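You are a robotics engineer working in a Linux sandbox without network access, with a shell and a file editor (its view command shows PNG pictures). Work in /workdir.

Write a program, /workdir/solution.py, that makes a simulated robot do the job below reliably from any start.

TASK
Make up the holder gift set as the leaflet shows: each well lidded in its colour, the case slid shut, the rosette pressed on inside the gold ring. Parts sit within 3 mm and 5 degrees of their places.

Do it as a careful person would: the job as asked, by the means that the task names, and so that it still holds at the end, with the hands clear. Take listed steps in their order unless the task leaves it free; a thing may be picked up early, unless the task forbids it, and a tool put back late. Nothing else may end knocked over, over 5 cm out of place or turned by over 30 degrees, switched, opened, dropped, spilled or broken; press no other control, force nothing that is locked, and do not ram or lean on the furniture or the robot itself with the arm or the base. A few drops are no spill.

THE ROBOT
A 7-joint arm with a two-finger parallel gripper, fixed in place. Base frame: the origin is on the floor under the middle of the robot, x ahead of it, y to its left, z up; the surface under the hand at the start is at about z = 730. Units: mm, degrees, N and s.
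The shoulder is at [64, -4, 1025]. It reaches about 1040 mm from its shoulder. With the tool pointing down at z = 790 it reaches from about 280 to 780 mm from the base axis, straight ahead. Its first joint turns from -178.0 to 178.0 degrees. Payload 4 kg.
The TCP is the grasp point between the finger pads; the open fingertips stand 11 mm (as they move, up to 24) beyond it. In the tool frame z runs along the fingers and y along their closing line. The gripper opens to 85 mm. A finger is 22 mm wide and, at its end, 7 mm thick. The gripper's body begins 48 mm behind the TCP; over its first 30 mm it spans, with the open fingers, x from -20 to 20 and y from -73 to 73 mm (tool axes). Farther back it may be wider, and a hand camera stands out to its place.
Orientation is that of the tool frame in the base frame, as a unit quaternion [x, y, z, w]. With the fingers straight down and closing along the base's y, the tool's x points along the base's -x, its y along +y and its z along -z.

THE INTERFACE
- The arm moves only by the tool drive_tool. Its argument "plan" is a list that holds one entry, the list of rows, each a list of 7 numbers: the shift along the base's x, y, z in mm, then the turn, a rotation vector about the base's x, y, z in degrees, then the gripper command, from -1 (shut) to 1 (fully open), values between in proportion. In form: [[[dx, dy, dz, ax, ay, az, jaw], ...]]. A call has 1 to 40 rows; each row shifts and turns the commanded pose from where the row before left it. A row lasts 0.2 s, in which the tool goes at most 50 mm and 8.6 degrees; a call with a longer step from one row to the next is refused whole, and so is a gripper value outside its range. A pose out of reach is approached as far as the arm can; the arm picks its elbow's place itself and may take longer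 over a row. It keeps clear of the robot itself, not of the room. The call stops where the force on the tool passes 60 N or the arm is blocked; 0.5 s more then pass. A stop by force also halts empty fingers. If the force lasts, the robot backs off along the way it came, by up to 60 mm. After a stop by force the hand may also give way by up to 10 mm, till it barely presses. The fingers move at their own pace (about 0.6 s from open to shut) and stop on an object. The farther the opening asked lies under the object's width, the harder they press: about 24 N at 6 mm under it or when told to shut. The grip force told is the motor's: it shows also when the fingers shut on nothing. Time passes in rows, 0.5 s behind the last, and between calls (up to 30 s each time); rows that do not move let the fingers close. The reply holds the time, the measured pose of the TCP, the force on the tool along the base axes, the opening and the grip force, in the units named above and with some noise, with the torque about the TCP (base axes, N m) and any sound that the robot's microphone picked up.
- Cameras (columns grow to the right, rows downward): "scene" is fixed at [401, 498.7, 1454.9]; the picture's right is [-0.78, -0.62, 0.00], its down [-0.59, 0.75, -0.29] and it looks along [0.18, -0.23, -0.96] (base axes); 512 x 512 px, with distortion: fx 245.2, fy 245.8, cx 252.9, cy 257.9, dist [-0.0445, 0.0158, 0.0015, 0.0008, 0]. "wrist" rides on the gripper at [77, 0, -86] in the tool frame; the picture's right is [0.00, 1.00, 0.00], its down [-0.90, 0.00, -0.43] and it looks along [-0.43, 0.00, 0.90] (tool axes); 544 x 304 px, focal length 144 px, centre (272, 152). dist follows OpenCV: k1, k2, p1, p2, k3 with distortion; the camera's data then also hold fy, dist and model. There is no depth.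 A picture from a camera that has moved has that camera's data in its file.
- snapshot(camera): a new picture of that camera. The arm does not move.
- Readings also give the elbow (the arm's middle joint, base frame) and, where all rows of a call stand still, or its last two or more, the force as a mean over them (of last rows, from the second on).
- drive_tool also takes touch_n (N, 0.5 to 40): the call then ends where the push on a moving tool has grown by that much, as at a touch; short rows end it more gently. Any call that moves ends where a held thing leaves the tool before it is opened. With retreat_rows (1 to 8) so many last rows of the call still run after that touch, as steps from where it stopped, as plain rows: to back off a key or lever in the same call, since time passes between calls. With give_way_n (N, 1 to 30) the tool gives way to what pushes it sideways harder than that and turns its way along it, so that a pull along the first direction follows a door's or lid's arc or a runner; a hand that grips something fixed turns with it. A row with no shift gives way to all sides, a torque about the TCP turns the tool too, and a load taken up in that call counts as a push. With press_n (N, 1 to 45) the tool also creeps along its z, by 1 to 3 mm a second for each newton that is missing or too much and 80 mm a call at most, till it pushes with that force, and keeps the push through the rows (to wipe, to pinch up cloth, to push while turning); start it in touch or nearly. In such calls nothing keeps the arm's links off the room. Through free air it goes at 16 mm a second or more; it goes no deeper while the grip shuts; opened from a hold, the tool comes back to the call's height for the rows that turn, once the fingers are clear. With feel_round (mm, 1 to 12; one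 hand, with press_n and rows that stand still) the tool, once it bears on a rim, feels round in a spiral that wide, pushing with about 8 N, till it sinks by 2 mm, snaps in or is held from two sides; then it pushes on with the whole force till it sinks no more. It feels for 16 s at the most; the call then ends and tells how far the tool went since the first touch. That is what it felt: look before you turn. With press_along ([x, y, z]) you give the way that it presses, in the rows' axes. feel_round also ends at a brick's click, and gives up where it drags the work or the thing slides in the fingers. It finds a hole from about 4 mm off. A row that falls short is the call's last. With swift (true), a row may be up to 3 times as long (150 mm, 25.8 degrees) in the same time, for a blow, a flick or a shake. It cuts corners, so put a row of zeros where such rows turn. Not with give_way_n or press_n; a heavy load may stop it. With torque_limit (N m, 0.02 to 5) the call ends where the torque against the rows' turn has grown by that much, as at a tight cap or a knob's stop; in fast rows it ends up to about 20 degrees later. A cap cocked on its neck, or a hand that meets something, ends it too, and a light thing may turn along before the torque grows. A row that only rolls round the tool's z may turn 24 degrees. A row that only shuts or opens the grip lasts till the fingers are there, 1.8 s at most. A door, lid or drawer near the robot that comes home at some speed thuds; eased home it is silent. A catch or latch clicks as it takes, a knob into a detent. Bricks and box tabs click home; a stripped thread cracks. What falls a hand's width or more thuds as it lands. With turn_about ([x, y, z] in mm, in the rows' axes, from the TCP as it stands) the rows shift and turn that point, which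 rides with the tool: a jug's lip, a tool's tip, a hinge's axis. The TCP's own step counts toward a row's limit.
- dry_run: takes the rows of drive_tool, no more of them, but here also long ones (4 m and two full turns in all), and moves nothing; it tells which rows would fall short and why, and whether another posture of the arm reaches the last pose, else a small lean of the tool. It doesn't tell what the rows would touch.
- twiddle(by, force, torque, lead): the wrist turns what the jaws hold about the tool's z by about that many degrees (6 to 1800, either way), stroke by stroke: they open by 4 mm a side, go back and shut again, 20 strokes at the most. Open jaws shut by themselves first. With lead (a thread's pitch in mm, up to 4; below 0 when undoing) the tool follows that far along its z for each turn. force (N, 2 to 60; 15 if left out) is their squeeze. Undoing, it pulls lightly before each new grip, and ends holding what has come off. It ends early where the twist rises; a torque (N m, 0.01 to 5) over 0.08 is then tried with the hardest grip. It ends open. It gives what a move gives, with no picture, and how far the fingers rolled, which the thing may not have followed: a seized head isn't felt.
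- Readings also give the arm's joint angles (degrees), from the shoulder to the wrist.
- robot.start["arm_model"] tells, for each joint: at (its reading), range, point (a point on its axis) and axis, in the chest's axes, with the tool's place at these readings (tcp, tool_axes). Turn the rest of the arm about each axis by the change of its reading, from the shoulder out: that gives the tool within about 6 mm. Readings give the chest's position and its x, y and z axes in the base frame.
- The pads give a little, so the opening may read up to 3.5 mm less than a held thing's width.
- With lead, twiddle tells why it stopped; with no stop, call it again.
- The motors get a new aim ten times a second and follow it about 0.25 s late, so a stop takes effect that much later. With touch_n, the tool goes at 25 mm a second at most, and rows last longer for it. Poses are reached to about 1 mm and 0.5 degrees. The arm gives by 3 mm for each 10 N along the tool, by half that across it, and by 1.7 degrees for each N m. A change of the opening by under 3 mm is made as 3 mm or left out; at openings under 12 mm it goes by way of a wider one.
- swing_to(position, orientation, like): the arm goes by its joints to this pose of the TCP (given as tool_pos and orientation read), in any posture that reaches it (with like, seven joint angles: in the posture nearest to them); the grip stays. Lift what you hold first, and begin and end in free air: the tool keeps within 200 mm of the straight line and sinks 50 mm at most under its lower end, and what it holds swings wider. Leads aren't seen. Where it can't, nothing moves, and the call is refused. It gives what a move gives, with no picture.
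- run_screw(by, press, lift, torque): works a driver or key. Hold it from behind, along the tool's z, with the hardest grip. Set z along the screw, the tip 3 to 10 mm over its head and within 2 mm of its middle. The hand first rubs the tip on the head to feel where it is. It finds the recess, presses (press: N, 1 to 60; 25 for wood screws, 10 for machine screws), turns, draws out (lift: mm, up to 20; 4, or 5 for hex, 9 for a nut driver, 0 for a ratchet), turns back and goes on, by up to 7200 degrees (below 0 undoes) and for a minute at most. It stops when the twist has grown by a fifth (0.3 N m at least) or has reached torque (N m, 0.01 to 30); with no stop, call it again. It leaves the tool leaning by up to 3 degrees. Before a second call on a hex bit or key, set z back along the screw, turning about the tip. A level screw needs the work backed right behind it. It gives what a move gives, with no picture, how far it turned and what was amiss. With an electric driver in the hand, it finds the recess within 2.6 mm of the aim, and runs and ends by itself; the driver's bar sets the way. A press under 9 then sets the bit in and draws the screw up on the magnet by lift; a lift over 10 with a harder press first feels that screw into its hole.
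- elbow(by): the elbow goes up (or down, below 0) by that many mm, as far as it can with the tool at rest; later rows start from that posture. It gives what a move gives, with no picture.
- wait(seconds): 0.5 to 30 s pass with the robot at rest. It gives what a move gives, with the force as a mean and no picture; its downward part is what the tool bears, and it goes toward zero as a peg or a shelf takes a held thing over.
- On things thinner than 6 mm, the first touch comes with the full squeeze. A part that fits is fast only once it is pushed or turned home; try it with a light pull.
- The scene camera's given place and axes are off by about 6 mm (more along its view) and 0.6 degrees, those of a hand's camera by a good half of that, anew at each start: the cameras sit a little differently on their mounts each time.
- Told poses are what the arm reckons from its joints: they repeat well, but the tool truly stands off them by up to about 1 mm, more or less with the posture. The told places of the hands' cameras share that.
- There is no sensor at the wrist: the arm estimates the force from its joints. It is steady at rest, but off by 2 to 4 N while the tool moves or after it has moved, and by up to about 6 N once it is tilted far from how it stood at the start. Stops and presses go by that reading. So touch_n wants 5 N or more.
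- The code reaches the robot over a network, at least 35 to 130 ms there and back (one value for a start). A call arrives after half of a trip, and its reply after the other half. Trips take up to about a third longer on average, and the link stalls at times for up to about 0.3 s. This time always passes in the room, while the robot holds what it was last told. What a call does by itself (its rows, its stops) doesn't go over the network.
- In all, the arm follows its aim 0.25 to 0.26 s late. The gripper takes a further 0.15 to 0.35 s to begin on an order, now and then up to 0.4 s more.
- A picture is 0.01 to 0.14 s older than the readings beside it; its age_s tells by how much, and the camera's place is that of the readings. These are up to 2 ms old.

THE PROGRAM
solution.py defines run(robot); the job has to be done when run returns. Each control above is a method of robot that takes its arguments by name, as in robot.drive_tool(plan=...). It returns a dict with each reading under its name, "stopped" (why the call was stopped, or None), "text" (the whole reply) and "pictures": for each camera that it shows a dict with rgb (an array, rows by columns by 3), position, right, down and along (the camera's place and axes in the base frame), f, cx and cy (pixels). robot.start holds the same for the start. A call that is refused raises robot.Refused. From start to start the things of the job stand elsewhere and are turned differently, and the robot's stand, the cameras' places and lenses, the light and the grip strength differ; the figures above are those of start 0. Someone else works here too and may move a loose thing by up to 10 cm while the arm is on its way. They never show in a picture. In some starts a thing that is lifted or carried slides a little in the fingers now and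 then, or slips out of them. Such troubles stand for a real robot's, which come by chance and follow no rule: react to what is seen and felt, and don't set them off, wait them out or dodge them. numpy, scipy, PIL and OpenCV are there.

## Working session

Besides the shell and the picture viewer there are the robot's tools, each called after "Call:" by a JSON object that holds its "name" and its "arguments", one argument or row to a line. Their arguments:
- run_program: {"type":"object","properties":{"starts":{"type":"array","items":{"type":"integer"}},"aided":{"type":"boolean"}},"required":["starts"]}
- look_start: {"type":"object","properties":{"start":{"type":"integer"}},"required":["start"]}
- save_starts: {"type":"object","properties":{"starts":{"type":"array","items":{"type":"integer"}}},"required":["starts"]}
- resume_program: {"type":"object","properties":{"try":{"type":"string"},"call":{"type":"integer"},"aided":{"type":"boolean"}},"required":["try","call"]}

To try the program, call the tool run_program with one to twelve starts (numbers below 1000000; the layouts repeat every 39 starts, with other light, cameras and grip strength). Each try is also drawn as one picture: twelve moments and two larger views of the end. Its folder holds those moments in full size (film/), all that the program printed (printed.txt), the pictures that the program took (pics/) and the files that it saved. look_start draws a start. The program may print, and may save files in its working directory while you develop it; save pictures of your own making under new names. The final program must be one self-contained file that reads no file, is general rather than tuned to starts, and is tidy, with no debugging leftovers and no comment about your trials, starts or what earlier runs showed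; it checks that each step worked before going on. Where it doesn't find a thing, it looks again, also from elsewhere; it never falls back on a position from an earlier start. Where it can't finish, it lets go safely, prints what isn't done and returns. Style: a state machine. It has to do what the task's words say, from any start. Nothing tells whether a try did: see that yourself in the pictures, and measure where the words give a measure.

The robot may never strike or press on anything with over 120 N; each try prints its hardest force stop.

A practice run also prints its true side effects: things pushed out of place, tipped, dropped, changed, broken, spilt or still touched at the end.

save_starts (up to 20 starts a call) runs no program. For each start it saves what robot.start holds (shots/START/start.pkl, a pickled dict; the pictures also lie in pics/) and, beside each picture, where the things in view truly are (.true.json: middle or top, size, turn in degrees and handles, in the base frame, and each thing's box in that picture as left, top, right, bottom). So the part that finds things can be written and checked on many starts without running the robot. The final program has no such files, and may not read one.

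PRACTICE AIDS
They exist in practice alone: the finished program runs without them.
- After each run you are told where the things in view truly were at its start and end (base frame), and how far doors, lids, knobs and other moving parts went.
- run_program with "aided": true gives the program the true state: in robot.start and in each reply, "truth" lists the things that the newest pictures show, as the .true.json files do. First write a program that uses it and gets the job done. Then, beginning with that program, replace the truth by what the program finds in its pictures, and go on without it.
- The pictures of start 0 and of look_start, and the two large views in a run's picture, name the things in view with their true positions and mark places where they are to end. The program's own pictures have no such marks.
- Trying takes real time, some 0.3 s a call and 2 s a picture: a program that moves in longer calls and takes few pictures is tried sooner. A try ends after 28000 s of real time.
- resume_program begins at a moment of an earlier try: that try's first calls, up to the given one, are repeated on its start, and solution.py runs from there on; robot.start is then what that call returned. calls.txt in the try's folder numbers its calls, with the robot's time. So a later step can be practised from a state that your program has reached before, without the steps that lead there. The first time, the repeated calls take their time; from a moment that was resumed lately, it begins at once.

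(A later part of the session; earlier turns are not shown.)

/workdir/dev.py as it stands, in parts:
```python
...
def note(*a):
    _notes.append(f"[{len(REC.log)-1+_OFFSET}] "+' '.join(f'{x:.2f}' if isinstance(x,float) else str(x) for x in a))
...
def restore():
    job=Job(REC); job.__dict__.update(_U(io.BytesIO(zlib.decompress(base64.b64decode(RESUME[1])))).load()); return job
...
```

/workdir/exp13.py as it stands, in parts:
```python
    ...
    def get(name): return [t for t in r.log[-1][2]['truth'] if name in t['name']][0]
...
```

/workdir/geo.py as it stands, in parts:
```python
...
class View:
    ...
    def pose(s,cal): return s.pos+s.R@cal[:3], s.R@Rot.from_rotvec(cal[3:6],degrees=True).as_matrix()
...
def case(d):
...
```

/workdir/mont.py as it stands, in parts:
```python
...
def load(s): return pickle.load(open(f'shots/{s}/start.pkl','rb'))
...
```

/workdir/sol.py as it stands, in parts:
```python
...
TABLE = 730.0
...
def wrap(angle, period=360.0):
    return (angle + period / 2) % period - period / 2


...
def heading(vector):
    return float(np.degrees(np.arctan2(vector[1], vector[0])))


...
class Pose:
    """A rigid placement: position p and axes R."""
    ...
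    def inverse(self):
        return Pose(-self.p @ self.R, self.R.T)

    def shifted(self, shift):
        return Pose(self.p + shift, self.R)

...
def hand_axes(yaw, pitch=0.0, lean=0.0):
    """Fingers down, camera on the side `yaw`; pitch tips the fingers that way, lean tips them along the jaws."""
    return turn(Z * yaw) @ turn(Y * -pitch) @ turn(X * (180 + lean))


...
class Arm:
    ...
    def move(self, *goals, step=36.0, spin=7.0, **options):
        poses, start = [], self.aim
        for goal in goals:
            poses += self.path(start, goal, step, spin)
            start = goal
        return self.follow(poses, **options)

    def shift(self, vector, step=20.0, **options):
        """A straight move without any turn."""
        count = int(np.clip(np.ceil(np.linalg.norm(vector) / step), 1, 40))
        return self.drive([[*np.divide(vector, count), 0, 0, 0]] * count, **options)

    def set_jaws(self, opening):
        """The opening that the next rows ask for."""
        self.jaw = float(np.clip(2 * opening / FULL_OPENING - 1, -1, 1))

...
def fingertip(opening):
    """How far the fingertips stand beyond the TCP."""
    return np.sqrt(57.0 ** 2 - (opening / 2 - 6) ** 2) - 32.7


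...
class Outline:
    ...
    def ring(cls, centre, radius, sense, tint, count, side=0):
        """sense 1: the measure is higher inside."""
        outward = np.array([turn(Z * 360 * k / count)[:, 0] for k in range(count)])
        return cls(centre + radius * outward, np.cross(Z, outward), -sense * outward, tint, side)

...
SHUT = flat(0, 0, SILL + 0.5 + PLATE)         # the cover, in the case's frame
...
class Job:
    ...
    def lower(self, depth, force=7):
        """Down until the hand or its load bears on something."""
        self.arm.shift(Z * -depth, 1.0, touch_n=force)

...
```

```bash
cd /workdir; cat src/g_plan.py; cat dev.py; cat exp13.py; cat build.py sm.py
```

```text
# ---------------------------------------------------------------- grips

class Handle:
    """How a kind of thing is taken: the openings to use, and the hand's possible poses in the thing's frame."""

    def __init__(self, width, gape, release):
        self.width, self.gape, self.release = width, gape, release
        self.holds = []

    def add(self, spot, yaw, pitch, lean=0, cost=0.0):
        """The middle between the fingertips comes over `spot`, and their lowest corner to its height."""
        axes = hand_axes(yaw, pitch, lean)
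        rise = 11 * abs(axes[2, 0]) + (self.width / 2 + 7.5) * abs(axes[2, 1])
        hold = Pose(np.add(spot, Z * rise) - axes[:, 2] * fingertip(self.width), axes)
        self.holds.append((cost + abs(pitch) + 4 * abs(lean), hold))


def make_handles():
    block, lid, cover, rosette = Handle(45, 62, 52), Handle(14, 30, 24), Handle(11.6, 28, 24), Handle(37, 52, 48)
    for pitch in range(0, 41, 5):
        for yaw in range(0, 360, 15):
            lid.add(turn(Z * yaw)[:, 0] * pitch / 4.5 + Z * 12.5, yaw, pitch)
        for yaw in (0, 180):
            block.add(Z * (21 - pitch / 6), yaw, pitch)
            for lean in (-20, -10, 10, 20):
                block.add(Z * (16 - abs(lean) / 2), yaw, pitch, lean)
        for side, back, lean in itertools.product((-1, 1), (0, 15, 30), (-20, -10, 0, 10, 20)):
            cover.add(((LIP[0] + COVER_ENDS[1]) / 2, -side * back, 1.5), side * 90, pitch, lean, back / 2)

    # The rosette's flanks slope too much to be pinched.  So the hand leans, with one pad flat on a flank and
    # the other reaching down past the opposite rim, which has to overhang the table's edge.
    for yaw, side in ((0, 1), (180, -1)):
        axes = hand_axes(yaw, 0, side * 18)
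        reach = (0, -side * rosette.width / 2, 4.5 - fingertip(rosette.width))
        rosette.holds.append((0.0, Pose(-Y * ROSETTE_SIZE[0] + axes @ reach, axes)))
    return {BLOCK: block, COVER: cover, ROSETTE: rosette, **dict.fromkeys(LIDS.values(), lid)}


HANDLES = make_handles()
FORK, FORK_LEAD = 12.0, 30.0       # the opening with which the rosette is pushed, and how far ahead of the TCP it then lies
INSET = 12.0                       # of the rosette's middle from the table's edge, when it is taken


def leans(hold):
    """Whether the pads stand askew to the faces that they press."""
    return abs(hold.R[2, 1]) > 0.1


@functools.lru_cache(maxsize=None)
def hand_points(opening):
    return np.concatenate([link.lattice(14) for link in fingers(opening)] + [part.lattice(30) for part in HAND_BODY])


def strain(hand):
    """A cost for how awkward a pose is for the arm."""
    inner = gap(hand(Z * -WRIST_TO_TCP), SHOULDER)
    if stretch(hand) > REACH or abs(roll_of(hand)) > MAX_ROLL or inner < 200:
        return np.inf
    return 0.08 * abs(roll_of(hand)) + 0.5 * max(stretch(hand) - (REACH - 20), 0) + 2 * max(240 - inner, 0)


def crowding(hand, opening, solids):
    """A cost for how near the hand comes to the solids."""
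    points = hand(hand_points(opening))
    gaps = np.array([solid.distance(points).min() for solid in solids
                     if solid.distance(hand.p[None])[0] < 200] + [np.inf])
    return np.inf if gaps.min() < 0 else 0.6 * (np.maximum(10 - gaps, 0) ** 2).sum()


def cheapest(options, extra):
    """Of (cost, value) pairs, the one with the lowest cost + extra(value); extra is never negative."""
    best = (np.inf, None)
    for cost, value in sorted(options, key=lambda option: option[0]):
        if cost >= best[0]:
            break
        best = min(best, (cost + extra(value), value), key=lambda option: option[0])
    return best


def plan_put(kind, hold, goals, solids):
    """(cost, goal): the best of the goal poses for a thing that is held so."""
    return cheapest([(strain(goal @ hold) + strain(goal.shifted(Z * 25) @ hold), goal) for goal in goals],
                    lambda goal: crowding(goal @ hold, HANDLES[kind].release, solids))


def access(hand, kind, solids):
    """A cost for how narrow the last part of the way to a grip is."""
    return sum(crowding(hand @ Pose(Z * -back), HANDLES[kind].gape, solids) for back in (0, 20))


def plan_take(thing, solids, onward=lambda hold: 0.0):
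    """(cost, hold): the best way to take the thing; onward(hold) is the cost of what is to follow."""
    def extra(hold):
        cost = access(thing.pose @ hold, thing.kind, solids)
        return cost + onward(hold) if cost < np.inf else cost

    return cheapest([(cost + strain(thing.pose @ hold), hold) for cost, hold in HANDLES[thing.kind].holds], extra)


def plan_rest(part, hold, later_holds, bench, solids):
    """(cost, pose): where on the bare table to put a held part down, so that one of the later holds can take it."""
    kind = part.kind
    footprint = np.concatenate([solid.lattice(25) for solid in kind.solids])
    options = []
    for x, y, yaw in itertools.product(range(-350, 351, 50), range(-230, 101, 30), range(0, 360, 30)):
        pose = bench.frame @ flat(x, y, -footprint[:, 2].min(), yaw)
        room = bench.room(pose(footprint)).min()
        if room > 8:
            cost = strain(pose @ hold) + 0.03 * gap(pose.p, part.pose.p) + max(30 - room, 0)
            options += [(cost + more + strain(pose @ later), (pose, later)) for more, later in later_holds]
    cost, best = cheapest(options, lambda option: sum(access(option[0] @ grip, kind, solids) for grip in (hold, option[1])))
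    return cost, best and best[0]


def plan_shove(start, end, solids):
    """(cost, (from, to)): hand poses with which the parted fingertips push the rosette from start to end."""
    way = (end - start) / gap(end, start)
    options = []
    for back, pitch, lean in itertools.product((0, 180), range(-40, 41, 5), (-8, 0, 8)):
        axes = hand_axes(heading(way) + back, pitch, lean)
        rise = 2.5 + 11 * abs(axes[2, 0]) + (FORK / 2 + 7.5) * abs(axes[2, 1])
        hands = [Pose(spot - way * lead + Z * rise - axes[:, 2] * fingertip(FORK), axes)
                 for spot, lead in ((start, FORK_LEAD + 16 + abs(pitch) / 4), (end, FORK_LEAD))]
        options.append((abs(pitch) + 4 * abs(lean) + sum(map(strain, hands)), hands))
    return cheapest(options, lambda hands: sum(crowding(hands[0].shifted(share * (hands[1].p - hands[0].p)), FORK, solids)
                                               for share in np.linspace(0, 1, 5)))


def plan_herding(rosette, bench, solids):
    """Hand poses for the next push on the best way to a spot on the table's edge where the rosette can be taken."""
    def toll(a, b):
        points = np.linspace(a, b, 2 + int(gap(a, b) / 10))[1:]
        walls = np.min([solid.distance(points + Z * 6) for solid in solids], axis=0)
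        room = np.where(np.linalg.norm(points - start, axis=1) < 50, walls, np.minimum(bench.room(points), walls))
        return 0.0 if gap(a, b) < 1 else 60 + gap(a, b) + 3 * np.maximum(45 - room, 0).sum() + 1000 * (walls < 22).sum()

    start = rosette.pose.p
    x, y, _ = bench.edge.inverse()(start)
    bends = [start] + [start + turn(Z * angle) @ (X * length) for angle in range(0, 360, 30) for length in (70, 150)]
    bends = [(toll(start, bend), bend) for bend in bends if bend is start or bench.edge.inverse()(bend)[1] > 40]
    routes = []
    for along in x + np.arange(-360, 361, 40):
        spot = bench.edge @ flat(along, INSET, 0)
        grip = plan_take(Thing(ROSETTE, spot), solids)[0] + 20 * max(60 - bench.room(spot(Y * 20)), 0)
        if along == x and y > INSET:
            routes.append((grip + toll(start, spot.p), spot.p))
        gate = spot(Y * 45)
        if gap(gate, start) > 20:
            routes += [(grip + cost + toll(bend, gate) + toll(gate, spot.p), gate if bend is start else bend) for cost, bend in bends]

    for cost, end in sorted(routes, key=lambda route: route[0])[:60]:
        if gap(start, end) > 240:
            end = start + (end - start) * 180 / gap(start, end)
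        hands = plan_shove(start, end, solids)[1]
        if cost < np.inf and hands:
            return hands
    return None


def camera_over(spot, yaw, pitch=0.0):
    """A hand pose that has the camera at the spot, tipped further if the arm is too short."""
    while True:
        axes = hand_axes(yaw, pitch)
        hand = Pose(spot - axes @ CAMERA.p, axes)
        if stretch(hand) < REACH or pitch > 40:
            return within_reach(hand)
        pitch += 3


# ---------------------------------------------------------------- the table

class Bench:
    """What is known of the table.  Its frame lies under the case, with y away from the robot."""

    CELL, SPAN = 5.0, 600.0

    def __init__(self, case):
        self.case = case
        self.frame = case.pose if abs(wrap(case.pose.yaw + 90 - bearing(case.pose.p))) < 90 else case.turned(180).pose
        self.loose, self.leaflets = [], []
        self.edge = self.clearance = None

    @property
    def bulk(self):
        return [CASE_BULK.placed(self.case.pose)]

    def solids(self, but=None):
        stops = Box.between((-CASE_SIZE[0] - 13, -CASE_SIZE[1] - 13, 0), (CASE_SIZE[0] + 13, CASE_SIZE[1] + 13, 12))
        things = [self.case, *self.leaflets, *self.loose]
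        return [stops.placed(self.case.pose)] + [solid for thing in things if thing is not but for solid in thing.solids]

    def chart(self, views):
        """Note the leaflets, the front edge and the bare table that the views show."""
        free = False
        for view in views:
            self.leaflets = distinct(self.leaflets + find_leaflets(view, self.frame, self.bulk), 300)
            image, clear, steps = view.plan(self.frame, self.SPAN, self.CELL, self.bulk)
            free = free | clear & bare(image)
        edge = np.median([self.frame.inverse()(find_edge(view, self.frame).p)[1] for view in views])
        self.edge = self.frame @ Pose(Y * edge)
        free = cv2.medianBlur(free.astype(np.uint8), 3)
        free[steps < edge + 10] = 1
        self.clearance = self.CELL * cv2.distanceTransform(free, cv2.DIST_L2, 3)

    def room(self, points):
        """How far it is from the points to anything that stands on the table; nothing for points off the table."""
        cells = ((self.frame.inverse()(points)[..., :2] + self.SPAN) / self.CELL).round().astype(int)
        columns, rows = np.clip(cells, 0, len(self.clearance) - 1).T
        return self.clearance[rows, columns] * (self.edge.inverse()(points)[..., 1] > 10)

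    def update(self, view, centre, radius, kinds):
        """Replace what is remembered of these kinds around a spot by what the view shows."""
        found = [thing for finder in dict.fromkeys(FINDERS[kind] for kind in kinds)
                 for thing in finder(view, centre, radius, self.bulk)]
        found = distinct([thing for thing in found if abs(self.frame.inverse()(thing.pose.p)[0]) < self.SPAN - 40], 28)

        def outdated(old):
            if any(gap(old.pose.p, new.pose.p) < 28 or old.kind is new.kind is COVER for new in found):
                return True
            in_view = view.sees(old.pose(old.kind.face.point), self.bulk).mean() > 0.9
            return old.kind in kinds and gap(old.pose.p, centre) < radius - 10 and in_view

        self.loose = [thing for thing in self.loose if not outdated(thing)] + found
        return found

    def forget(self, thing):
        self.loose = [other for other in self.loose if other is not thing]

# ---- dev wrapper
import pickle as _pk
np.set_printoptions(suppress=True,precision=1,linewidth=200)
class _Rec:
    def __init__(s, r): s.r=r; s.start=r.start; s.Refused=r.Refused; s.log=[('start',{},r.start)]
    def __getattr__(s, n):
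        def f(**kw):
            out=getattr(s.r,n)(**kw); s.log.append((n,kw,out))
            if out.get('stopped') and 'changed by as much' not in out['stopped']: note('   STOP',out['stopped'][:110])
            for l in out['text'].split('\n'):
                if l.startswith('sound') or 'heard' in l: note('   SOUND',l[:100])
            return out
        return f
_notes=[]
def note(*a):
    _notes.append(f"[{len(REC.log)-1+_OFFSET}] "+' '.join(f'{x:.2f}' if isinstance(x,float) else str(x) for x in a))
def describe(pivot, old, new):
    rel = pivot.inverse() @ new @ old.inverse() @ pivot
    return rel.p, turn_of(rel.R)
def truth(thing):
    key={'block':'block','cover':'sliding','rosette':'rosette','case':'case'}.get(thing.kind.name,'knobbed')
    mid={'block':(0,0,16.3),'cover':(4.6,0,5.5),'rosette':(0,0,10.5),'case':(0,0,36.5)}.get(thing.kind.name,(0,0,12.8))
    c=thing.pose(mid); ts=[t for t in (REC.log[-1][2].get('truth') or []) if key in t['name']]
    if not ts: return ()
    t=min(ts,key=lambda t:np.linalg.norm(c-t['centre']))
    return 'ERR',turn(Z*45)@(c-t['centre']),'yaw %.1f'%wrap(thing.pose.yaw-t['yaw'],thing.kind.period or 1e-9),'tilt',t['tilt']
import io,base64,zlib,traceback
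_G=globals(); _states={}; _OFFSET=0
_KINDS={k.name:k for k in [CASE,BLOCK,COVER,ROSETTE,LEAFLET,EDGE,*LIDS.values()]}
class _P(_pk.Pickler):
    def persistent_id(s,o):
        if isinstance(o,Kind): return 'K'+o.name
        if o is REC: return 'R'
        if isinstance(o,type) and _G.get(o.__name__) is o: return 'C'+o.__name__
class _U(_pk.Unpickler):
    def persistent_load(s,i): return _KINDS[i[1:]] if i[0]=='K' else REC if i=='R' else _G[i[1:]]
def checkpoint(job,state):
    note('==',state.__name__)
    f=io.BytesIO(); _P(f).dump({k:v for k,v in job.__dict__.items() if not callable(v)}); _states.setdefault(len(REC.log)-1+_OFFSET,[]).append((state.__name__,zlib.compress(f.getvalue())))
RESUME=None
def restore():
    job=Job(REC); job.__dict__.update(_U(io.BytesIO(zlib.decompress(base64.b64decode(RESUME[1])))).load()); return job
def main(robot):
    job=Job(robot)
    if RESUME:
        job=restore(); job.find_case=getattr(job,RESUME[0])
    job.run()
def run(robot):
    global REC,_OFFSET
    REC=_Rec(robot)
    if RESUME: _OFFSET=RESUME[2]
    try: main(REC)
    finally:
        _pk.dump(REC.log,open('log.pkl','wb')); _pk.dump(_states,open('states.pkl','wb')); open('notes.txt','w').write('\n'.join(_notes)+'\n')

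def main(r):
    job=restore(); arm=job.arm; F=job.bench.case.pose
    def get(name): return [t for t in r.log[-1][2]['truth'] if name in t['name']][0]
    r.snapshot(camera='wrist')
    def tr():
        t=get('rosette'); ring=F.inverse()(get('slid')['centre'])-(4.6,0,0)
        return (F.inverse()(t['centre'])-ring)[:2],t['tilt'],wrap(t['yaw']+45),'ring',ring[:2]
    def ring(): return (F.inverse()(get('slid')['centre'])-(4.6,0,0))*(1,1,0)+Z*SHUT.p[2]
    def squeeze(yaw,by=0):
        a=F@Pose(ring()+Z*(3+fingertip(39)),hand_axes(yaw)); arm.set_jaws(54)
        arm.move(arm.aim.shifted(Z*max(0,TABLE+125-arm.aim.p[2])),a.shifted(Z*30)); r.snapshot(camera='wrist'); arm.move(a,step=6)
        arm.grip(43); arm.grip(37.5); note('  squeezed',arm.opening,arm.squeeze,*tr())
        if by: arm.move(Pose(a.p,turn(Z*by)@a.R),spin=4)
        arm.grip(50); note('  free',*tr()); arm.shift(Z*30)
    def probe(sign):
        c=ring(); way=X*sign; op=12
        arm.set_jaws(op); a=F@Pose(c-way*33+Z*(3+fingertip(op)),hand_axes(0))
        arm.move(arm.aim.shifted(Z*max(0,TABLE+125-arm.aim.p[2])),a.shifted(Z*30)); r.snapshot(camera='wrist'); arm.move(a,step=6)
        arm.shift(F.R@way*8,1); o=r.wait(seconds=0.5); note('  probe',F.inverse()(arm.pose.p),F.R.T@o['wrist_force'],*tr())
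        arm.shift(F.R@way*-8); arm.shift(Z*30)
    def press(f):
        arm.set_jaws(0); top=F@Pose(ring()+Z*(21+fingertip(0)),hand_axes(90))
        arm.move(top.shifted(Z*15)); arm.move(top.shifted(Z*3),step=5); arm.press(f,30); note('press',f,arm.pose.p-top.p,arm.force,*tr()); arm.shift(Z*20)
    for goal in (180,135,90,45,0):
        now=tr()[2]; y0=90+wrap(now+22.5-90,45)
        squeeze(y0-90); now=tr()[2]; by=wrap(goal-now); y0=90+wrap(now+22.5-90-by/2*0,45)
        squeeze(y0,by); squeeze(22.5); squeeze(112.5); press(14); probe(-1)
import sys,glob,re,pickle,base64
parts=''.join(open(f).read() for f in sorted(glob.glob('src/*.py')))
extra=[]
for a in sys.argv[1:]:
    if a.endswith('.py'): extra.append(open(a).read())
    else:   # RUN:CALL[:STATE]
        run,call,*name=a.split(':'); st=pickle.load(open(f'runs/{run}/states.pkl','rb'))[int(call)]
        n,b=st[0] if not name else next((s for s in st if s[0]==name[0]),(name[0],st[0][1]))
        extra.append(f'\nRESUME=({n!r},{base64.b64encode(b)!r},{call})\n'); print('resume in',n)
clean=''.join(l for l in parts.splitlines(True) if not l.rstrip().endswith('# DEV'))
open('solution.py','w').write(''.join([parts]+extra) if extra else clean)
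open('sol.py','w').write(parts+'\ndef note(*a): pass\ndef describe(*a): return ()\ndef truth(*a): return ()\ndef checkpoint(*a): pass\n')
import sys,glob,re,pickle,numpy as np
def vecs(l): return [np.array(v.split(),float) for v in re.findall(r'\[\s*(-?[\d.]+(?:\s+-?[\d.]+){2})\s*\]',l)]
for d in sorted(glob.glob(f'runs/{sys.argv[1]}*'),key=lambda d:int(d.split('start')[1])):
    lines=open(d+'/notes.txt').read().split('\n')
    states=[l.split()[-1] for l in lines if '== ' in l]
    print('#',d[5:],{s:states.count(s) for s in dict.fromkeys(states) if s in('hunt','recover','rest','mend','herd','nudge','right') or (s,states.count(s)) not in [('find_case',1),('calibrate',1),('survey',2),('grasp',10),('carry',10),('seat',9),('inspect',9),('insert',1),('slide',1),('shut',1),('pinch',1),('stick',1),('press',1),('finish',1)] and s not in('choose','approach')}, open(d+'/printed.txt').read().replace('\n','; '))
    for l in lines:
        v=vecs(l); show=False
        if re.search(r'STOP|LOST|lies|FELT|SOUND|entered False|!',l) and 'it sank' not in l: show=True
        elif re.search(r'\]   held ',l):
            sc=float(re.search(r' (\d\.\d\d) ',l)[1]); show=np.abs(v[0]).max()>2.5 or np.abs(v[1]).max()>2.5 or sc<0.35 or (len(v)>2 and np.abs(v[2]).max()>3)
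        elif ' result ' in l and len(v)>=2 and 'place' not in l: show=np.abs(v[0]).max()>2.3 or np.abs(v[1]).max()>3 or float(re.search(r' (\d\.\d\d) ',l)[1])<0.7
        elif ' grip ' in l: w=float(l.split()[2]); show=not(abs(w-45)<1 or abs(w-14.2)<1 or abs(w-11.8)<1)
        elif ' seen ' in l and len(v)>1: show=np.abs(v[1]).max()>3
        elif ' down ' in l: show=np.abs(v[0]).max()>2
        elif '] case [' in l: show=len(v)>0 and np.abs(v[-1]).max()>1.7
        if show: print('   ',re.sub(r'\s+',' ',l)[:150].replace('; the commanded pose is now the measured one',''))
    L=pickle.load(open(d+'/log.pkl','rb')); T=np.array([[1,-1],[1,1]])/2**.5
    for n,k,o in L[::-1]:
        t={x['name']:np.array(x['centre']) for x in o.get('truth') or []}
        if 'stick-on rosette' in t and 'sliding fretwork lid' in t and 'presentation case' in t:
            print('    END rosette-ring',(T@(t['stick-on rosette']-t['sliding fretwork lid'])[:2]+(4.6,0)).round(1),'cover-case',(T@(t['sliding fretwork lid']-t['presentation case'])[:2]-(4.6,0)).round(1)); break
```

```bash
cd /workdir; ls runs | tail -20; cat runs/049*/notes.txt; ls runs/049*/; tail -5 runs/049*/printed.txt; ls runs/049*/pics | head; cat start0/pics/000_scene.true.json 2>/dev/null | head -50
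```

```text
038_start13
039_start13
040_start13
041_start0
041_start13
042_start1
042_start2
042_start3
042_start4
042_start5
042_start6
042_start7
042_start8
043_start5
044_start1
045_start13
046_start13
047_start6
048_start6
049_start1
[261]   squeezed 37.60 0.40 [ 3.2 -0. ] 0 -162.00 ring [-1.9  0.7]
[262]   free [ 3.2 -0. ] 0 -162.00 ring [-1.9  0.7]
[268]   squeezed 38.00 0.10 [-0.4  0.7] 0 -162.00 ring [-1.9  0.7]
[270]   free [-0.4  0.7] 0 -162.00 ring [-1.2 -0.1]
[276]   squeezed 37.30 3.90 [-0.4  0.7] 0 -162.00 ring [-1.2 -0.1]
[277]   free [-0.4  0.7] 0 -162.00 ring [-1.2 -0.1]
[283]   squeezed 38.30 2.10 [-0.4  0.7] 0 -162.00 ring [-1.2 -0.1]
[284]   free [-0.4  0.7] 0 -162.00 ring [-1.2 -0.1]
[288] press 14 [ 1.  -0.1 -1.1] [-3.7 -1.6 13.2] [ 0.4 -0. ] 0 -162.00 ring [-1.9  0.7]
[294]   probe [22.9  0.7 92.8] [-0.4 -0.1  0.1] [-5.3 -0. ] 0 -164.00 ring [-1.9  0.7]
[301]   squeezed 37.60 0.00 [-5.3  1.4] 0 -165.00 ring [-1.9  0.7]
[302]   free [-5.3  1.4] 0 -165.00 ring [-1.9  0.7]
[308]   squeezed 37.60 0.20 [-2.5 -0. ] 0 -164.00 ring [-0.5  0.7]
[310]   free [-2.5  1.4] 0 -165.00 ring [ 0.2 -0. ]
[316]   squeezed 38.00 0.50 [-2.5  1.4] 0 -165.00 ring [ 0.2 -1.5]
[317]   free [-2.5  1.4] 0 -165.00 ring [ 0.2 -1.5]
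[323]   squeezed 38.30 0.90 [-1.8  0.7] 0 -165.00 ring [ 1.6 -0. ]
[324]   free [-1.8  0.7] 0 -165.00 ring [ 1.6 -0. ]
[328] press 14 [ 0.6  0.4 -1.2] [-1.4 -2.5 14.5] [-1.8  0.7] 0 -165.00 ring [ 1.6 -0. ]
[334]   probe [26.7  0.3 94.1] [-0.2 -0.6  0.1] [-2.5 -0. ] 0 -165.00 ring [ 0.2 -0. ]
[341]   squeezed 37.60 0.10 [-1.8  0.7] 0 -165.00 ring [ 0.2 -0. ]
[342]   free [-1.8  0.7] 0 -165.00 ring [ 0.2 -0. ]
[348]   squeezed 37.60 0.20 [-1.8  0.7] 0 -165.00 ring [ 1.6 -0. ]
[350]   free [-1.1  1.4] 0 -170.00 ring [ 1.6 -0. ]
[356]   squeezed 37.60 0.10 [-1.1 -0. ] 0 -170.00 ring [ 1.6 -0. ]
[357]   free [-1.1 -0. ] 0 -170.00 ring [ 1.6 -0. ]
[363]   squeezed 38.00 0.30 [-1.8  0.7] 0 -170.00 ring [ 3. -0.]
[364]   free [-1.8  0.7] 0 -170.00 ring [ 3. -0.]
[368] press 14 [ 0.8  0.3 -1.2] [-2.8 -2.6 13.8] [-1.1 -0. ] 0 -170.00 ring [2.3 0.7]
[374]   probe [26.8  1.5 93.8] [ 0.1 -0.6  0.4] [-1.1 -0. ] 0 -170.00 ring [-0.5  0.7]
[381]   squeezed 38.00 0.10 [-1.1 -0. ] 0 -170.00 ring [-0.5  0.7]
[382]   free [-1.1 -0. ] 0 -170.00 ring [-0.5  0.7]
[388]   squeezed 38.00 0.00 [-0.4  0.7] 0 -170.00 ring [-0.5  0.7]
[390]   free [-0.4  2.1] 0 -171.00 ring [-0.5  0.7]
[396]   squeezed 38.00 0.10 [-1.8  2.1] 0 -171.00 ring [ 0.2 -0. ]
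[397]   free [-1.8  2.1] 0 -171.00 ring [ 0.2 -0. ]
[403]   squeezed 38.00 0.10 [-0.4  2.1] 0 -171.00 ring [ 0.2 -0. ]
[404]   free [-0.4  2.1] 0 -171.00 ring [ 0.2 -0. ]
[408] press 14 [ 0.9  0.4 -1.2] [-3.1 -1.8 14. ] [-1.8  2.1] 0 -171.00 ring [0.9 0.7]
[414]   probe [26.5  1.1 94.4] [ 2.  -0.4  0.7] [-0.4  2.1] 0 -171.00 ring [-1.2 -0.1]
[421]   squeezed 37.60 0.10 [-1.1  1.4] 0 -171.00 ring [-1.2 -0.1]
[422]   free [-1.1  1.4] 0 -171.00 ring [-1.2 -0.1]
[428]   squeezed 37.60 0.00 [-0.4  2.1] 0 -171.00 ring [-1.2 -0.1]
[431]   free [-1.8  2.1] 0 -171.00 ring [ 0.9 -0.8]
[437]   squeezed 38.00 1.10 [-1.1  1.4] 0 -171.00 ring [ 0.9 -0.8]
[438]   free [-1.1  1.4] 0 -171.00 ring [ 0.9 -0.8]
[444]   squeezed 38.00 1.50 [-1.1  1.4] 0 -171.00 ring [ 1.6 -0. ]
[445]   free [-1.1  1.4] 0 -171.00 ring [ 1.6 -0. ]
[449] press 14 [ 0.7  0.3 -1.3] [-1.5 -0.9 14.3] [-1.1  1.4] 0 -171.00 ring [ 1.6 -0. ]
[455]   probe [26.8 -0.  93.5] [0.1 0.  0.4] [-1.1  1.4] 0 -171.00 ring [-0.5 -0.8]
calls.txt
film
film.png
log.pkl
notes.txt
pics
printed.txt
solution.py
states.pkl
298_wrist.json
298_wrist.png
299_wrist.json
299_wrist.png
301_wrist.json
301_wrist.png
308_wrist.json
308_wrist.png
317_wrist.json
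317_wrist.png
```

```bash
cd /workdir; for r in 044_start1 046_start13 047_start6 048_start6; do echo "## $r"; tail -32 runs/$r/notes.txt | cut -c1-170; done; cat exp9.py exp10.py
```

```text
## 044_start1
[261]   probe [32.1  0.6 93.2] [-0.6  0.4  0.4] [ 1.2  0.7 76. ] 0 153.00
[263]   probe [31.4  1.5 93.2] [-0.6  0.4  0. ] [ 1.2  0.7 76. ] 0 153.00
[265]   probe [30.7  1.  93.3] [0.7 0.3 0.9] [ 1.2  0.7 76. ] 0 153.00
[267]   probe [30.2  1.  93.3] [-0.3  0.6  0.2] [-1.6  0.6 76. ] 0 152.00
[269]   probe [28.2  1.1 93. ] [-0.5  0.9  0.2] [-1.6  0.6 76. ] 0 152.00
[271]   probe [27.   0.9 93.3] [-0.4  0.8  0.2] [-2.3  1.4 76. ] 0 152.00
[273]   probe [25.3  1.  93.2] [0.1 0.6 0.1] [-3.7  1.4 76. ] 0 151.00
[274]   after [-3.7  1.4 76. ] 0 151.00
[279] press 20 [ 0.9  0.8 -1.4] [-5.6 -3.3 20. ] [-3.7  1.4 76. ] 0 151.00
[286]   probe [-36.1   1.6  93.4] [ 0.6 -0.4 -0.3] [-3.7  1.4 76. ] 0 151.00
[288]   probe [-34.3   1.4  93.3] [-0.1  0.2 -0.7] [-3.7  1.4 76. ] 0 151.00
[290]   probe [-33.2   1.1  93.4] [-0.3  0.1 -0.6] [-3.7  1.4 76. ] 0 151.00
[292]   probe [-31.8   1.1  93.5] [-0.3  0.3 -0.7] [-2.3  1.4 76. ] 0 151.00
[294]   probe [-30.6   1.3  93.4] [-0.8  0.4 -0.8] [-0.9  1.4 76. ] 0 151.00
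[296]   probe [-29.8   0.4  93.2] [-0.5  0.8 -1.3] [-0.2  0.6 76. ] 0 151.00
[298]   probe [-28.6   0.6  93.5] [-0.4  0.9 -1.5] [ 1.9  1.4 76. ] 0 151.00
[299]   after [ 1.9  1.4 76. ] 0 151.00
[304] press 30 [ 0.8  0.7 -1.5] [-7.6 -4.7 29.8] [ 1.9  1.4 76. ] 0 151.00
[311]   probe [33.7  1.5 93.3] [0.1 0.8 0.5] [ 1.9  1.4 76. ] 0 151.00
[313]   probe [32.3  1.3 93. ] [ 0.4  1.1 -0.1] [ 1.9  1.4 76. ] 0 151.00
[315]   probe [31.   1.2 93. ] [ 0.8  0.9 -0.1] [ 1.9  1.4 76. ] 0 151.00
[317]   probe [31.2  1.3 93.1] [1.2 0.1 0.1] [ 1.9  1.4 76. ] 0 151.00
[319]   probe [29.   1.4 93.3] [ 1.2  0.4 -0.5] [ 0.5  1.4 76. ] 0 151.00
[321]   probe [28.3  1.5 93.4] [ 0.8  0.7 -0.2] [-0.9  1.4 76. ] 0 151.00
[323]   probe [27.5  1.9 93.9] [ 0.9  0.6 -0.2] [-0.9  1.4 76. ] 0 151.00
[324]   after [-0.9  1.4 76. ] 0 151.00
## 046_start13
[7]   probe [35.2 -2.4 94.3] [-0.1 -1.1  0.6] [ 2.8 -1.4 76. ] 0 -135.00
[9]   probe [33.9 -1.8 94.4] [-0.9 -1.6  0.4] [ 2.8 -1.4 76. ] 0 -135.00
[11]   probe [32.6 -2.3 94.2] [-1.5 -1.6 -0.3] [ 2.8 -1.4 76. ] 0 -135.00
[13]   probe [31.3 -1.6 94.5] [-1.2 -1.1  1. ] [ 2.8 -1.4 76. ] 0 -135.00
[15]   probe [29.6 -2.1 93.7] [-1.1 -1.3  1.2] [ 0.7 -2.1 76. ] 0 -135.00
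[17]   probe [28.7 -2.4 93.9] [-0.3 -1.6  1.1] [-0.  -2.8 76. ] 0 -135.00
[18]   after [-0.  -2.8 76. ] 0 -135.00
[23] press 20 [ 1.1  0.8 -0.8] [-3.9 -4.5 20.8] [ 0.  -1.4 76. ] 0 -135.00
[30]   probe [-31.8  -1.7  94.6] [ 0.6 -0.6  2. ] [ 0.  -1.4 76. ] 0 -135.00
[32]   probe [-30.8  -1.5  94.3] [ 1.2 -0.6  1.4] [ 0.  -1.4 76. ] 0 -135.00
[34]   probe [-29.8  -1.1  94.4] [ 0.4 -0.7  1.7] [ 0.  -1.4 76. ] 0 -135.00
[36]   probe [-27.7  -1.3  94.5] [ 1.1 -1.1  1.6] [ 0.  -1.4 76. ] 0 -135.00
[38]   probe [-27.4  -1.3  94.6] [-0.1 -0.5  1.6] [ 0.7 -2.1 76. ] 0 -135.00
[40]   probe [-25.6  -1.6  94.2] [-0.8 -0.1 -0.1] [ 2.8 -2.8 76. ] 0 -135.00
[41]   after [ 2.8 -2.8 76. ] 0 -135.00
[46] press 40 [  3.5   2.5 -13.5] [-4.4 -5.9 40. ] [ 2.8 -1.4 72. ] 0 -135.00
[53]   probe [34.1 -1.  93.7] [ 1.3 -0.4  2.1] [ 2.8 -1.4 74. ] 0 -135.00
[55]   probe [33.  -1.3 93.8] [ 2.2 -1.2  2. ] [ 2.8 -1.4 74. ] 0 -135.00
[57]   probe [32.  -1.6 93.7] [ 2.  -0.8  1.8] [ 2.8 -1.4 74. ] 0 -135.00
[59]   probe [29.8 -0.7 93.9] [ 2.2 -1.3  1.9] [ 2.8 -1.4 74. ] 0 -135.00
[61]   probe [28.6 -1.3 93.7] [ 2.5 -1.   1.7] [ 2.1 -2.1 74. ] 0 -135.00
[63]   probe [27.7 -1.4 93.6] [ 3.  -0.2  2.1] [-0.  -2.8 74. ] 0 -135.00
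[64]   after [-0.  -2.8 74. ] 0 -135.00
## 047_start6

## 048_start6


def main(r):
    job=restore(); arm=job.arm; F=job.bench.frame
    def tr():
        o=r.log[-1][2]; t=[t for t in o['truth'] if 'rosette' in t['name']][0]
        return F.inverse()(t['centre'])*(1,1,0),t['tilt']
    sign=-1
    for style,op,h0,h1,limit in [('fork',12,2.5,2.5,8),('fork',12,2,8,8),('fork',12,2,5,8),('fork',12,6,6,8),('pad',56,3,3,8),('pad',56,2,8,8),('fork',12,2.5,2.5,14),('fork',28,2,8,8)]:
        for rep in range(3):
            c,_=tr(); sign=-1 if c[0]>-230 else 1
            way=X*sign; lead=30 if style=='fork' else -9
            axes=hand_axes(90 if style=='pad' else 90-sign*90*(-1 if False else 1)*-1)
            axes=hand_axes(90 if style=='pad' else 0)
            arm.set_jaws(op)
            a=F@Pose(c-way*(lead+6)+Z*(h0+fingertip(op)),axes)
            arm.move(arm.aim.shifted(Z*(TABLE+75-arm.aim.p[2])),a.shifted(Z*30)); r.snapshot(camera='wrist'); arm.move(a,step=6)
            ok=arm.shift(F.R@(way*66+Z*(h1-h0)),6,touch_n=limit)
            c2,tilt=tr(); note(style,op,h0,h1,limit,'ok' if ok else 'JAM',c2-c,tilt,F.inverse()(arm.pose.p)-c2,arm.force)
            arm.shift(F.R@(way*-6))

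def main(r):
    job=restore(); arm=job.arm; F=job.bench.case.pose
    def tr():
        o=r.log[-1][2]; t=[t for t in o['truth'] if 'rosette' in t['name']][0]
        return F.inverse()(t['centre']),t['tilt'],t['yaw']
    def probe(sign):
        r.snapshot(camera='wrist'); c,*_=tr(); c[2]=SHUT.p[2]; way=X*sign; op=12
        arm.set_jaws(op); a=F@Pose(c-way*33+Z*(3+fingertip(op)),hand_axes(0))
        arm.move(arm.aim.shifted(Z*(TABLE+125-arm.aim.p[2])),a.shifted(Z*30)); r.snapshot(camera='wrist'); arm.move(a,step=6)
        for k in range(7):
            arm.shift(F.R@way*1.2); o=r.wait(seconds=0.5); note('  probe',F.inverse()(arm.pose.p),F.R.T@o['wrist_force'],*tr())
        arm.shift(F.R@way*-8); note('  after',*tr()); arm.shift(Z*30)
    probe(-1)
    for f in (20,30):
        r.snapshot(camera='wrist'); c,*_=tr(); arm.set_jaws(0)
        top=F@Pose((c[0],c[1],SHUT.p[2]+21+fingertip(0)),hand_axes(0))
        arm.move(top.shifted(Z*15)); arm.move(top.shifted(Z*3),step=5); arm.press(f,25); note('press',f,arm.pose.p-top.p,arm.force,*tr()); arm.shift(Z*20)
        probe(1 if f==20 else -1)
```

```bash
cd /workdir; cat > t12.py <<'E'
import sys,pickle,numpy as np
T=np.array([[1,-1],[1,1]])/2**.5
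for d in sys.argv[1:]:
    L=pickle.load(open(f'runs/{d}/log.pkl','rb')); last=None; print('##',d)
    for i,(n,k,o) in enumerate(L):
        t={x['name']:x for x in o.get('truth') or []}
        if 'stick-on rosette' in t and 'sliding fretwork lid' in t:
            r,c=(np.array(t[a]['centre']) for a in('stick-on rosette','sliding fretwork lid'))
            if r[2]<790: continue
            s=(tuple(r),tuple(c),t['stick-on rosette']['yaw'])
            if s!=last or k.get('press_n'): print(i,n,'press' if k.get('press_n') else '', k.get('press_n',''),'ros',r,'cov',c,'rel',(T@(r-c)[:2]+(4.6,0)).round(1),s[2],[a for a in o['text'].split('\n') if 'sound' in a.lower() or 'click' in a.lower()])
            last=s
    print(t.get('stick-on rosette'))
E
python3 t12.py 044_start1 046_start13 045_start13
```

```text
## 044_start1
0 start   ros [562. 319. 806.] cov [563. 318. 802.] rel [3.2 0. ] 153.0 []
12 wait   ros [560. 321. 806.] cov [563. 318. 802.] rel [0.4 0. ] 152.0 []
15 drive_tool   ros [560. 322. 806.] cov [563. 318. 802.] rel [-0.3  0.7] 152.0 []
17 drive_tool   ros [559. 323. 806.] cov [563. 318. 802.] rel [-1.8  0.7] 151.0 []
24 drive_tool press 20 ros [559. 323. 806.] cov [563. 318. 802.] rel [-1.8  0.7] 151.0 []
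36 drive_tool   ros [560. 322. 806.] cov [564. 317. 802.] rel [-1.8  0.7] 151.0 []
38 drive_tool   ros [561. 321. 806.] cov [565. 316. 802.] rel [-1.8  0.7] 151.0 []
40 drive_tool   ros [561. 320. 806.] cov [565. 316. 802.] rel [-1.1  0. ] 151.0 []
42 drive_tool   ros [562. 319. 806.] cov [566. 314. 802.] rel [-1.8  0.7] 151.0 []
43 wait   ros [563. 319. 806.] cov [567. 314. 802.] rel [-1.8  0.7] 151.0 []
49 drive_tool press 30 ros [563. 319. 806.] cov [567. 314. 802.] rel [-1.8  0.7] 151.0 []
63 drive_tool   ros [562. 320. 806.] cov [566. 315. 802.] rel [-1.8  0.7] 151.0 []
65 drive_tool   ros [561. 321. 806.] cov [565. 316. 802.] rel [-1.8  0.7] 151.0 []
68 wait   ros [561. 321. 806.] cov [565. 317. 802.] rel [-1.1  0. ] 151.0 []
{'name': 'stick-on rosette', 'centre': [561.0, 321.0, 806.0], 'size': [44.0, 44.0, 21.0], 'yaw': 151.0, 'tilt': 0, 'foot_top_z': [796.0, 817.0]}
## 046_start13
0 start   ros [526. 354. 806.] cov [528. 354. 802.] rel [ 3.2 -1.4] -135.0 []
14 drive_tool   ros [524. 355. 806.] cov [528. 354. 802.] rel [ 1.1 -2.1] -135.0 []
16 drive_tool   ros [523. 355. 806.] cov [528. 354. 802.] rel [ 0.4 -2.8] -135.0 []
23 drive_tool press 20 ros [524. 356. 806.] cov [529. 354. 802.] rel [-0.3 -2.1] -135.0 []
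38 wait   ros [524. 355. 806.] cov [529. 354. 802.] rel [ 0.4 -2.8] -135.0 []
39 drive_tool   ros [525. 354. 806.] cov [530. 353. 802.] rel [ 0.4 -2.8] -135.0 []
40 wait   ros [525. 353. 806.] cov [531. 352. 802.] rel [-0.3 -3.5] -135.0 []
46 drive_tool press 40 ros [526. 354. 802.] cov [531. 352. 802.] rel [-0.3 -2.1] -135.0 []
47 drive_tool   ros [526. 354. 804.] cov [531. 352. 802.] rel [-0.3 -2.1] -135.0 []
48 snapshot   ros [526. 354. 803.] cov [531. 352. 802.] rel [-0.3 -2.1] -135.0 []
49 drive_tool   ros [526. 354. 804.] cov [531. 352. 802.] rel [-0.3 -2.1] -135.0 []
60 drive_tool   ros [525. 354. 804.] cov [531. 352. 802.] rel [-1.1 -2.8] -135.0 []
62 drive_tool   ros [523. 355. 804.] cov [531. 352. 802.] rel [-3.2 -3.5] -135.0 []
{'name': 'stick-on rosette', 'centre': [523.0, 355.0, 804.0], 'size': [44.0, 44.0, 21.0], 'yaw': -135.0, 'tilt': 0, 'foot_top_z': [794.0, 815.0]}
## 045_start13
{'name': 'stick-on rosette', 'centre': [337.0, 499.0, 735.0], 'size': [44.0, 44.0, 21.0], 'yaw': -45.0, 'tilt': 0, 'foot_top_z': [725.0, 746.0]}
```

```bash
cd /workdir; grep -n "== press\|== stick\|== pinch" runs/042_start*/notes.txt; head -3 runs/049_start1/calls.txt; tail -c 300 runs/049_start1/solution.py | head -c 50; grep -a "RESUME=" runs/049_start1/solution.py | tail -1 | cut -c1-20;  grep -a "RESUME=" runs/049_start1/solution.py | tail -1 | rev | cut -c1-10 | rev; tail -12 runs/042_start1/notes.txt
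```

```text
runs/042_start1/notes.txt:211:[233] == pinch
runs/042_start1/notes.txt:215:[239] == stick
runs/042_start1/notes.txt:218:[247] == press
runs/042_start2/notes.txt:232:[264] == pinch
runs/042_start2/notes.txt:236:[270] == stick
runs/042_start2/notes.txt:239:[278] == press
runs/042_start3/notes.txt:215:[250] == pinch
runs/042_start3/notes.txt:219:[256] == stick
runs/042_start3/notes.txt:222:[264] == press
runs/042_start4/notes.txt:217:[248] == pinch
runs/042_start4/notes.txt:223:[257] == pinch
runs/042_start4/notes.txt:227:[264] == stick
runs/042_start4/notes.txt:230:[272] == press
runs/042_start6/notes.txt:257:[281] == pinch
runs/042_start6/notes.txt:261:[287] == stick
runs/042_start6/notes.txt:264:[295] == press
runs/042_start7/notes.txt:208:[241] == pinch
runs/042_start8/notes.txt:220:[238] == pinch
runs/042_start8/notes.txt:224:[244] == stick
runs/042_start8/notes.txt:227:[252] == press
1 1.3 s drive_tool
2 9.8 s swing_to
3 9.8 s snapshot
arm.pose.p-top.p,arm.force,*tr()); arm.shift(Z*20)RESUME=('choose',b'e
[237]   squeeze 44.50 44.90 0.10
[238]   squeeze 41.30 41.90 0.00
[239]   squeeze 38.10 39.60 3.60
[239] == stick
[243]   over ERR [-0.4 -1.6  0.3] yaw 3.2 tilt 8
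[245]   touch [-0.1  0.1 -1.1] [-1.7  0.6  1.5]
[247] == press
[249]   result [ 3.3 -1.6  0. ] ERR [ 1.3 -2.   0.6] yaw -18.1 tilt 0 | place ERR [-2.  -0.4  0.6] yaw -18.1 tilt 0
[252]   pressed [ 0.5  0.7 -1.2] [-2.4  0.1 11.9]
[255]   result [ 3.3 -1.5  0. ] ERR [ 1.4 -1.9  0.6] yaw -18.1 tilt 0 | place ERR [-2.  -0.4  0.6] yaw -18.1 tilt 0
[255] == choose
[255] == finishbash: rev: command not found
bash: rev: command not found
```

```bash
cd /workdir; cat > exp14.py <<'E'

def main(r):
    job=restore(); arm=job.arm; F=job.bench.case.pose
    def get(name): return [t for t in r.log[-1][2]['truth'] if name in t['name']][0]
    r.snapshot(camera='wrist')
    def tr():
        t=get('rosette'); ring=F.inverse()(get('slid')['centre'])-(4.6,0,0)
        return (F.inverse()(t['centre'])-ring)[:2],t['tilt'],wrap(t['yaw']+45),'ring',ring[:2]
    def ros(): return (F.inverse()(get('rosette')['centre']))*(1,1,0)+Z*SHUT.p[2]
    def probe(way,depth):
        c=ros(); op=12
        arm.set_jaws(op); a=F@Pose(c-way*35+Z*(3+fingertip(op)),hand_axes(heading(way)%180))
        arm.move(arm.aim.shifted(Z*max(0,TABLE+125-arm.aim.p[2])),a.shifted(Z*30)); r.snapshot(camera='wrist'); arm.move(a,step=6)
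        o=r.wait(seconds=0.5); note('  before',way,F.R.T@o['wrist_force'],*tr())
        arm.shift(F.R@way*3.5,1)
        for k in range(depth):
            arm.shift(F.R@way*1.2); o=r.wait(seconds=0.5); note('  probe',F.inverse()(arm.pose.p)-c,F.R.T@o['wrist_force'],*tr())
        arm.shift(F.R@way*-8); arm.shift(Z*30)
    def press(f):
        arm.set_jaws(0); top=F@Pose(ros()+Z*(21+fingertip(0)),hand_axes(90))
        arm.move(top.shifted(Z*15)); arm.move(top.shifted(Z*3),step=5); arm.press(f,20); note('press',f,arm.pose.p-top.p,arm.force,*tr(), r.log[-1][2]['text'][-200:].replace('\n','|')); arm.shift(Z*20)
    probe(-X,3); probe(X,3); probe(-X,3); probe(Y,3); probe(-Y,3)
    for f in (8,16,24,30):
        press(f); 
        if f in (8,24): probe(Y,3); probe(-Y,3)
        else: probe(-Y,3); probe(Y,3)
E
python3 build.py dev.py exp14.py 042_start1:247
```

```text
resume in press
```

Call:
{"name": "resume_program", "arguments": {
  "try": "042_start1",
  "call": 247,
  "aided": true
}}

```text
start 1: the program ran to its end; ended at 646 s after 186 calls; force stops 0; side effects: none; picture: runs/050_start1/film.png
truly, at the start (base frame, mm): waxed holder block middle [335.0, 411.0, 746.0], turned 48.0 degrees; waxed holder block middle [423.0, 553.0, 746.0], turned -149.0 degrees; waxed holder block middle [365.0, 302.0, 746.0], turned -152.0 degrees; knobbed lid middle [404.0, 210.0, 743.0], turned -68.0 degrees; knobbed lid middle [642.0, 130.0, 743.0], turned -174.0 degrees; knobbed lid middle [528.0, 185.0, 743.0], turned -56.0 degrees; knobbed lid middle [433.0, 450.0, 743.0], turned 154.0 degrees; knobbed lid middle [705.0, 194.0, 743.0], turned 51.0 degrees; knobbed lid middle [520.0, 49.0, 743.0], turned 55.0 degrees; sliding fretwork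 lid middle [713.0, 10.0, 748.0], turned -136.0 degrees; stick-on rosette middle [164.0, 426.0, 740.0], turned -107.0 degrees
truly, at the end (base frame, mm): waxed holder block middle [510.0, 369.0, 752.0], turned 45.0 degrees; waxed holder block middle [610.0, 271.0, 752.0], turned -135.0 degrees; knobbed lid middle [526.0, 384.0, 775.0], turned -54.0 degrees; knobbed lid middle [494.0, 353.0, 775.0], turned 154.0 degrees; knobbed lid middle [625.0, 286.0, 775.0], turned 66.0 degrees; knobbed lid middle [595.0, 256.0, 775.0], turned 85.0 degrees; sliding fretwork lid middle [564.0, 317.0, 802.0], turned -45.0 degrees; stick-on rosette middle [564.0, 318.0, 806.0], turned 153.0 degrees; presentation case middle [560.0, 320.0, 766.0], turned -45.0 degrees; leaflet middle [803.0, 411.0, 863.0], turned -49.0 degrees
```

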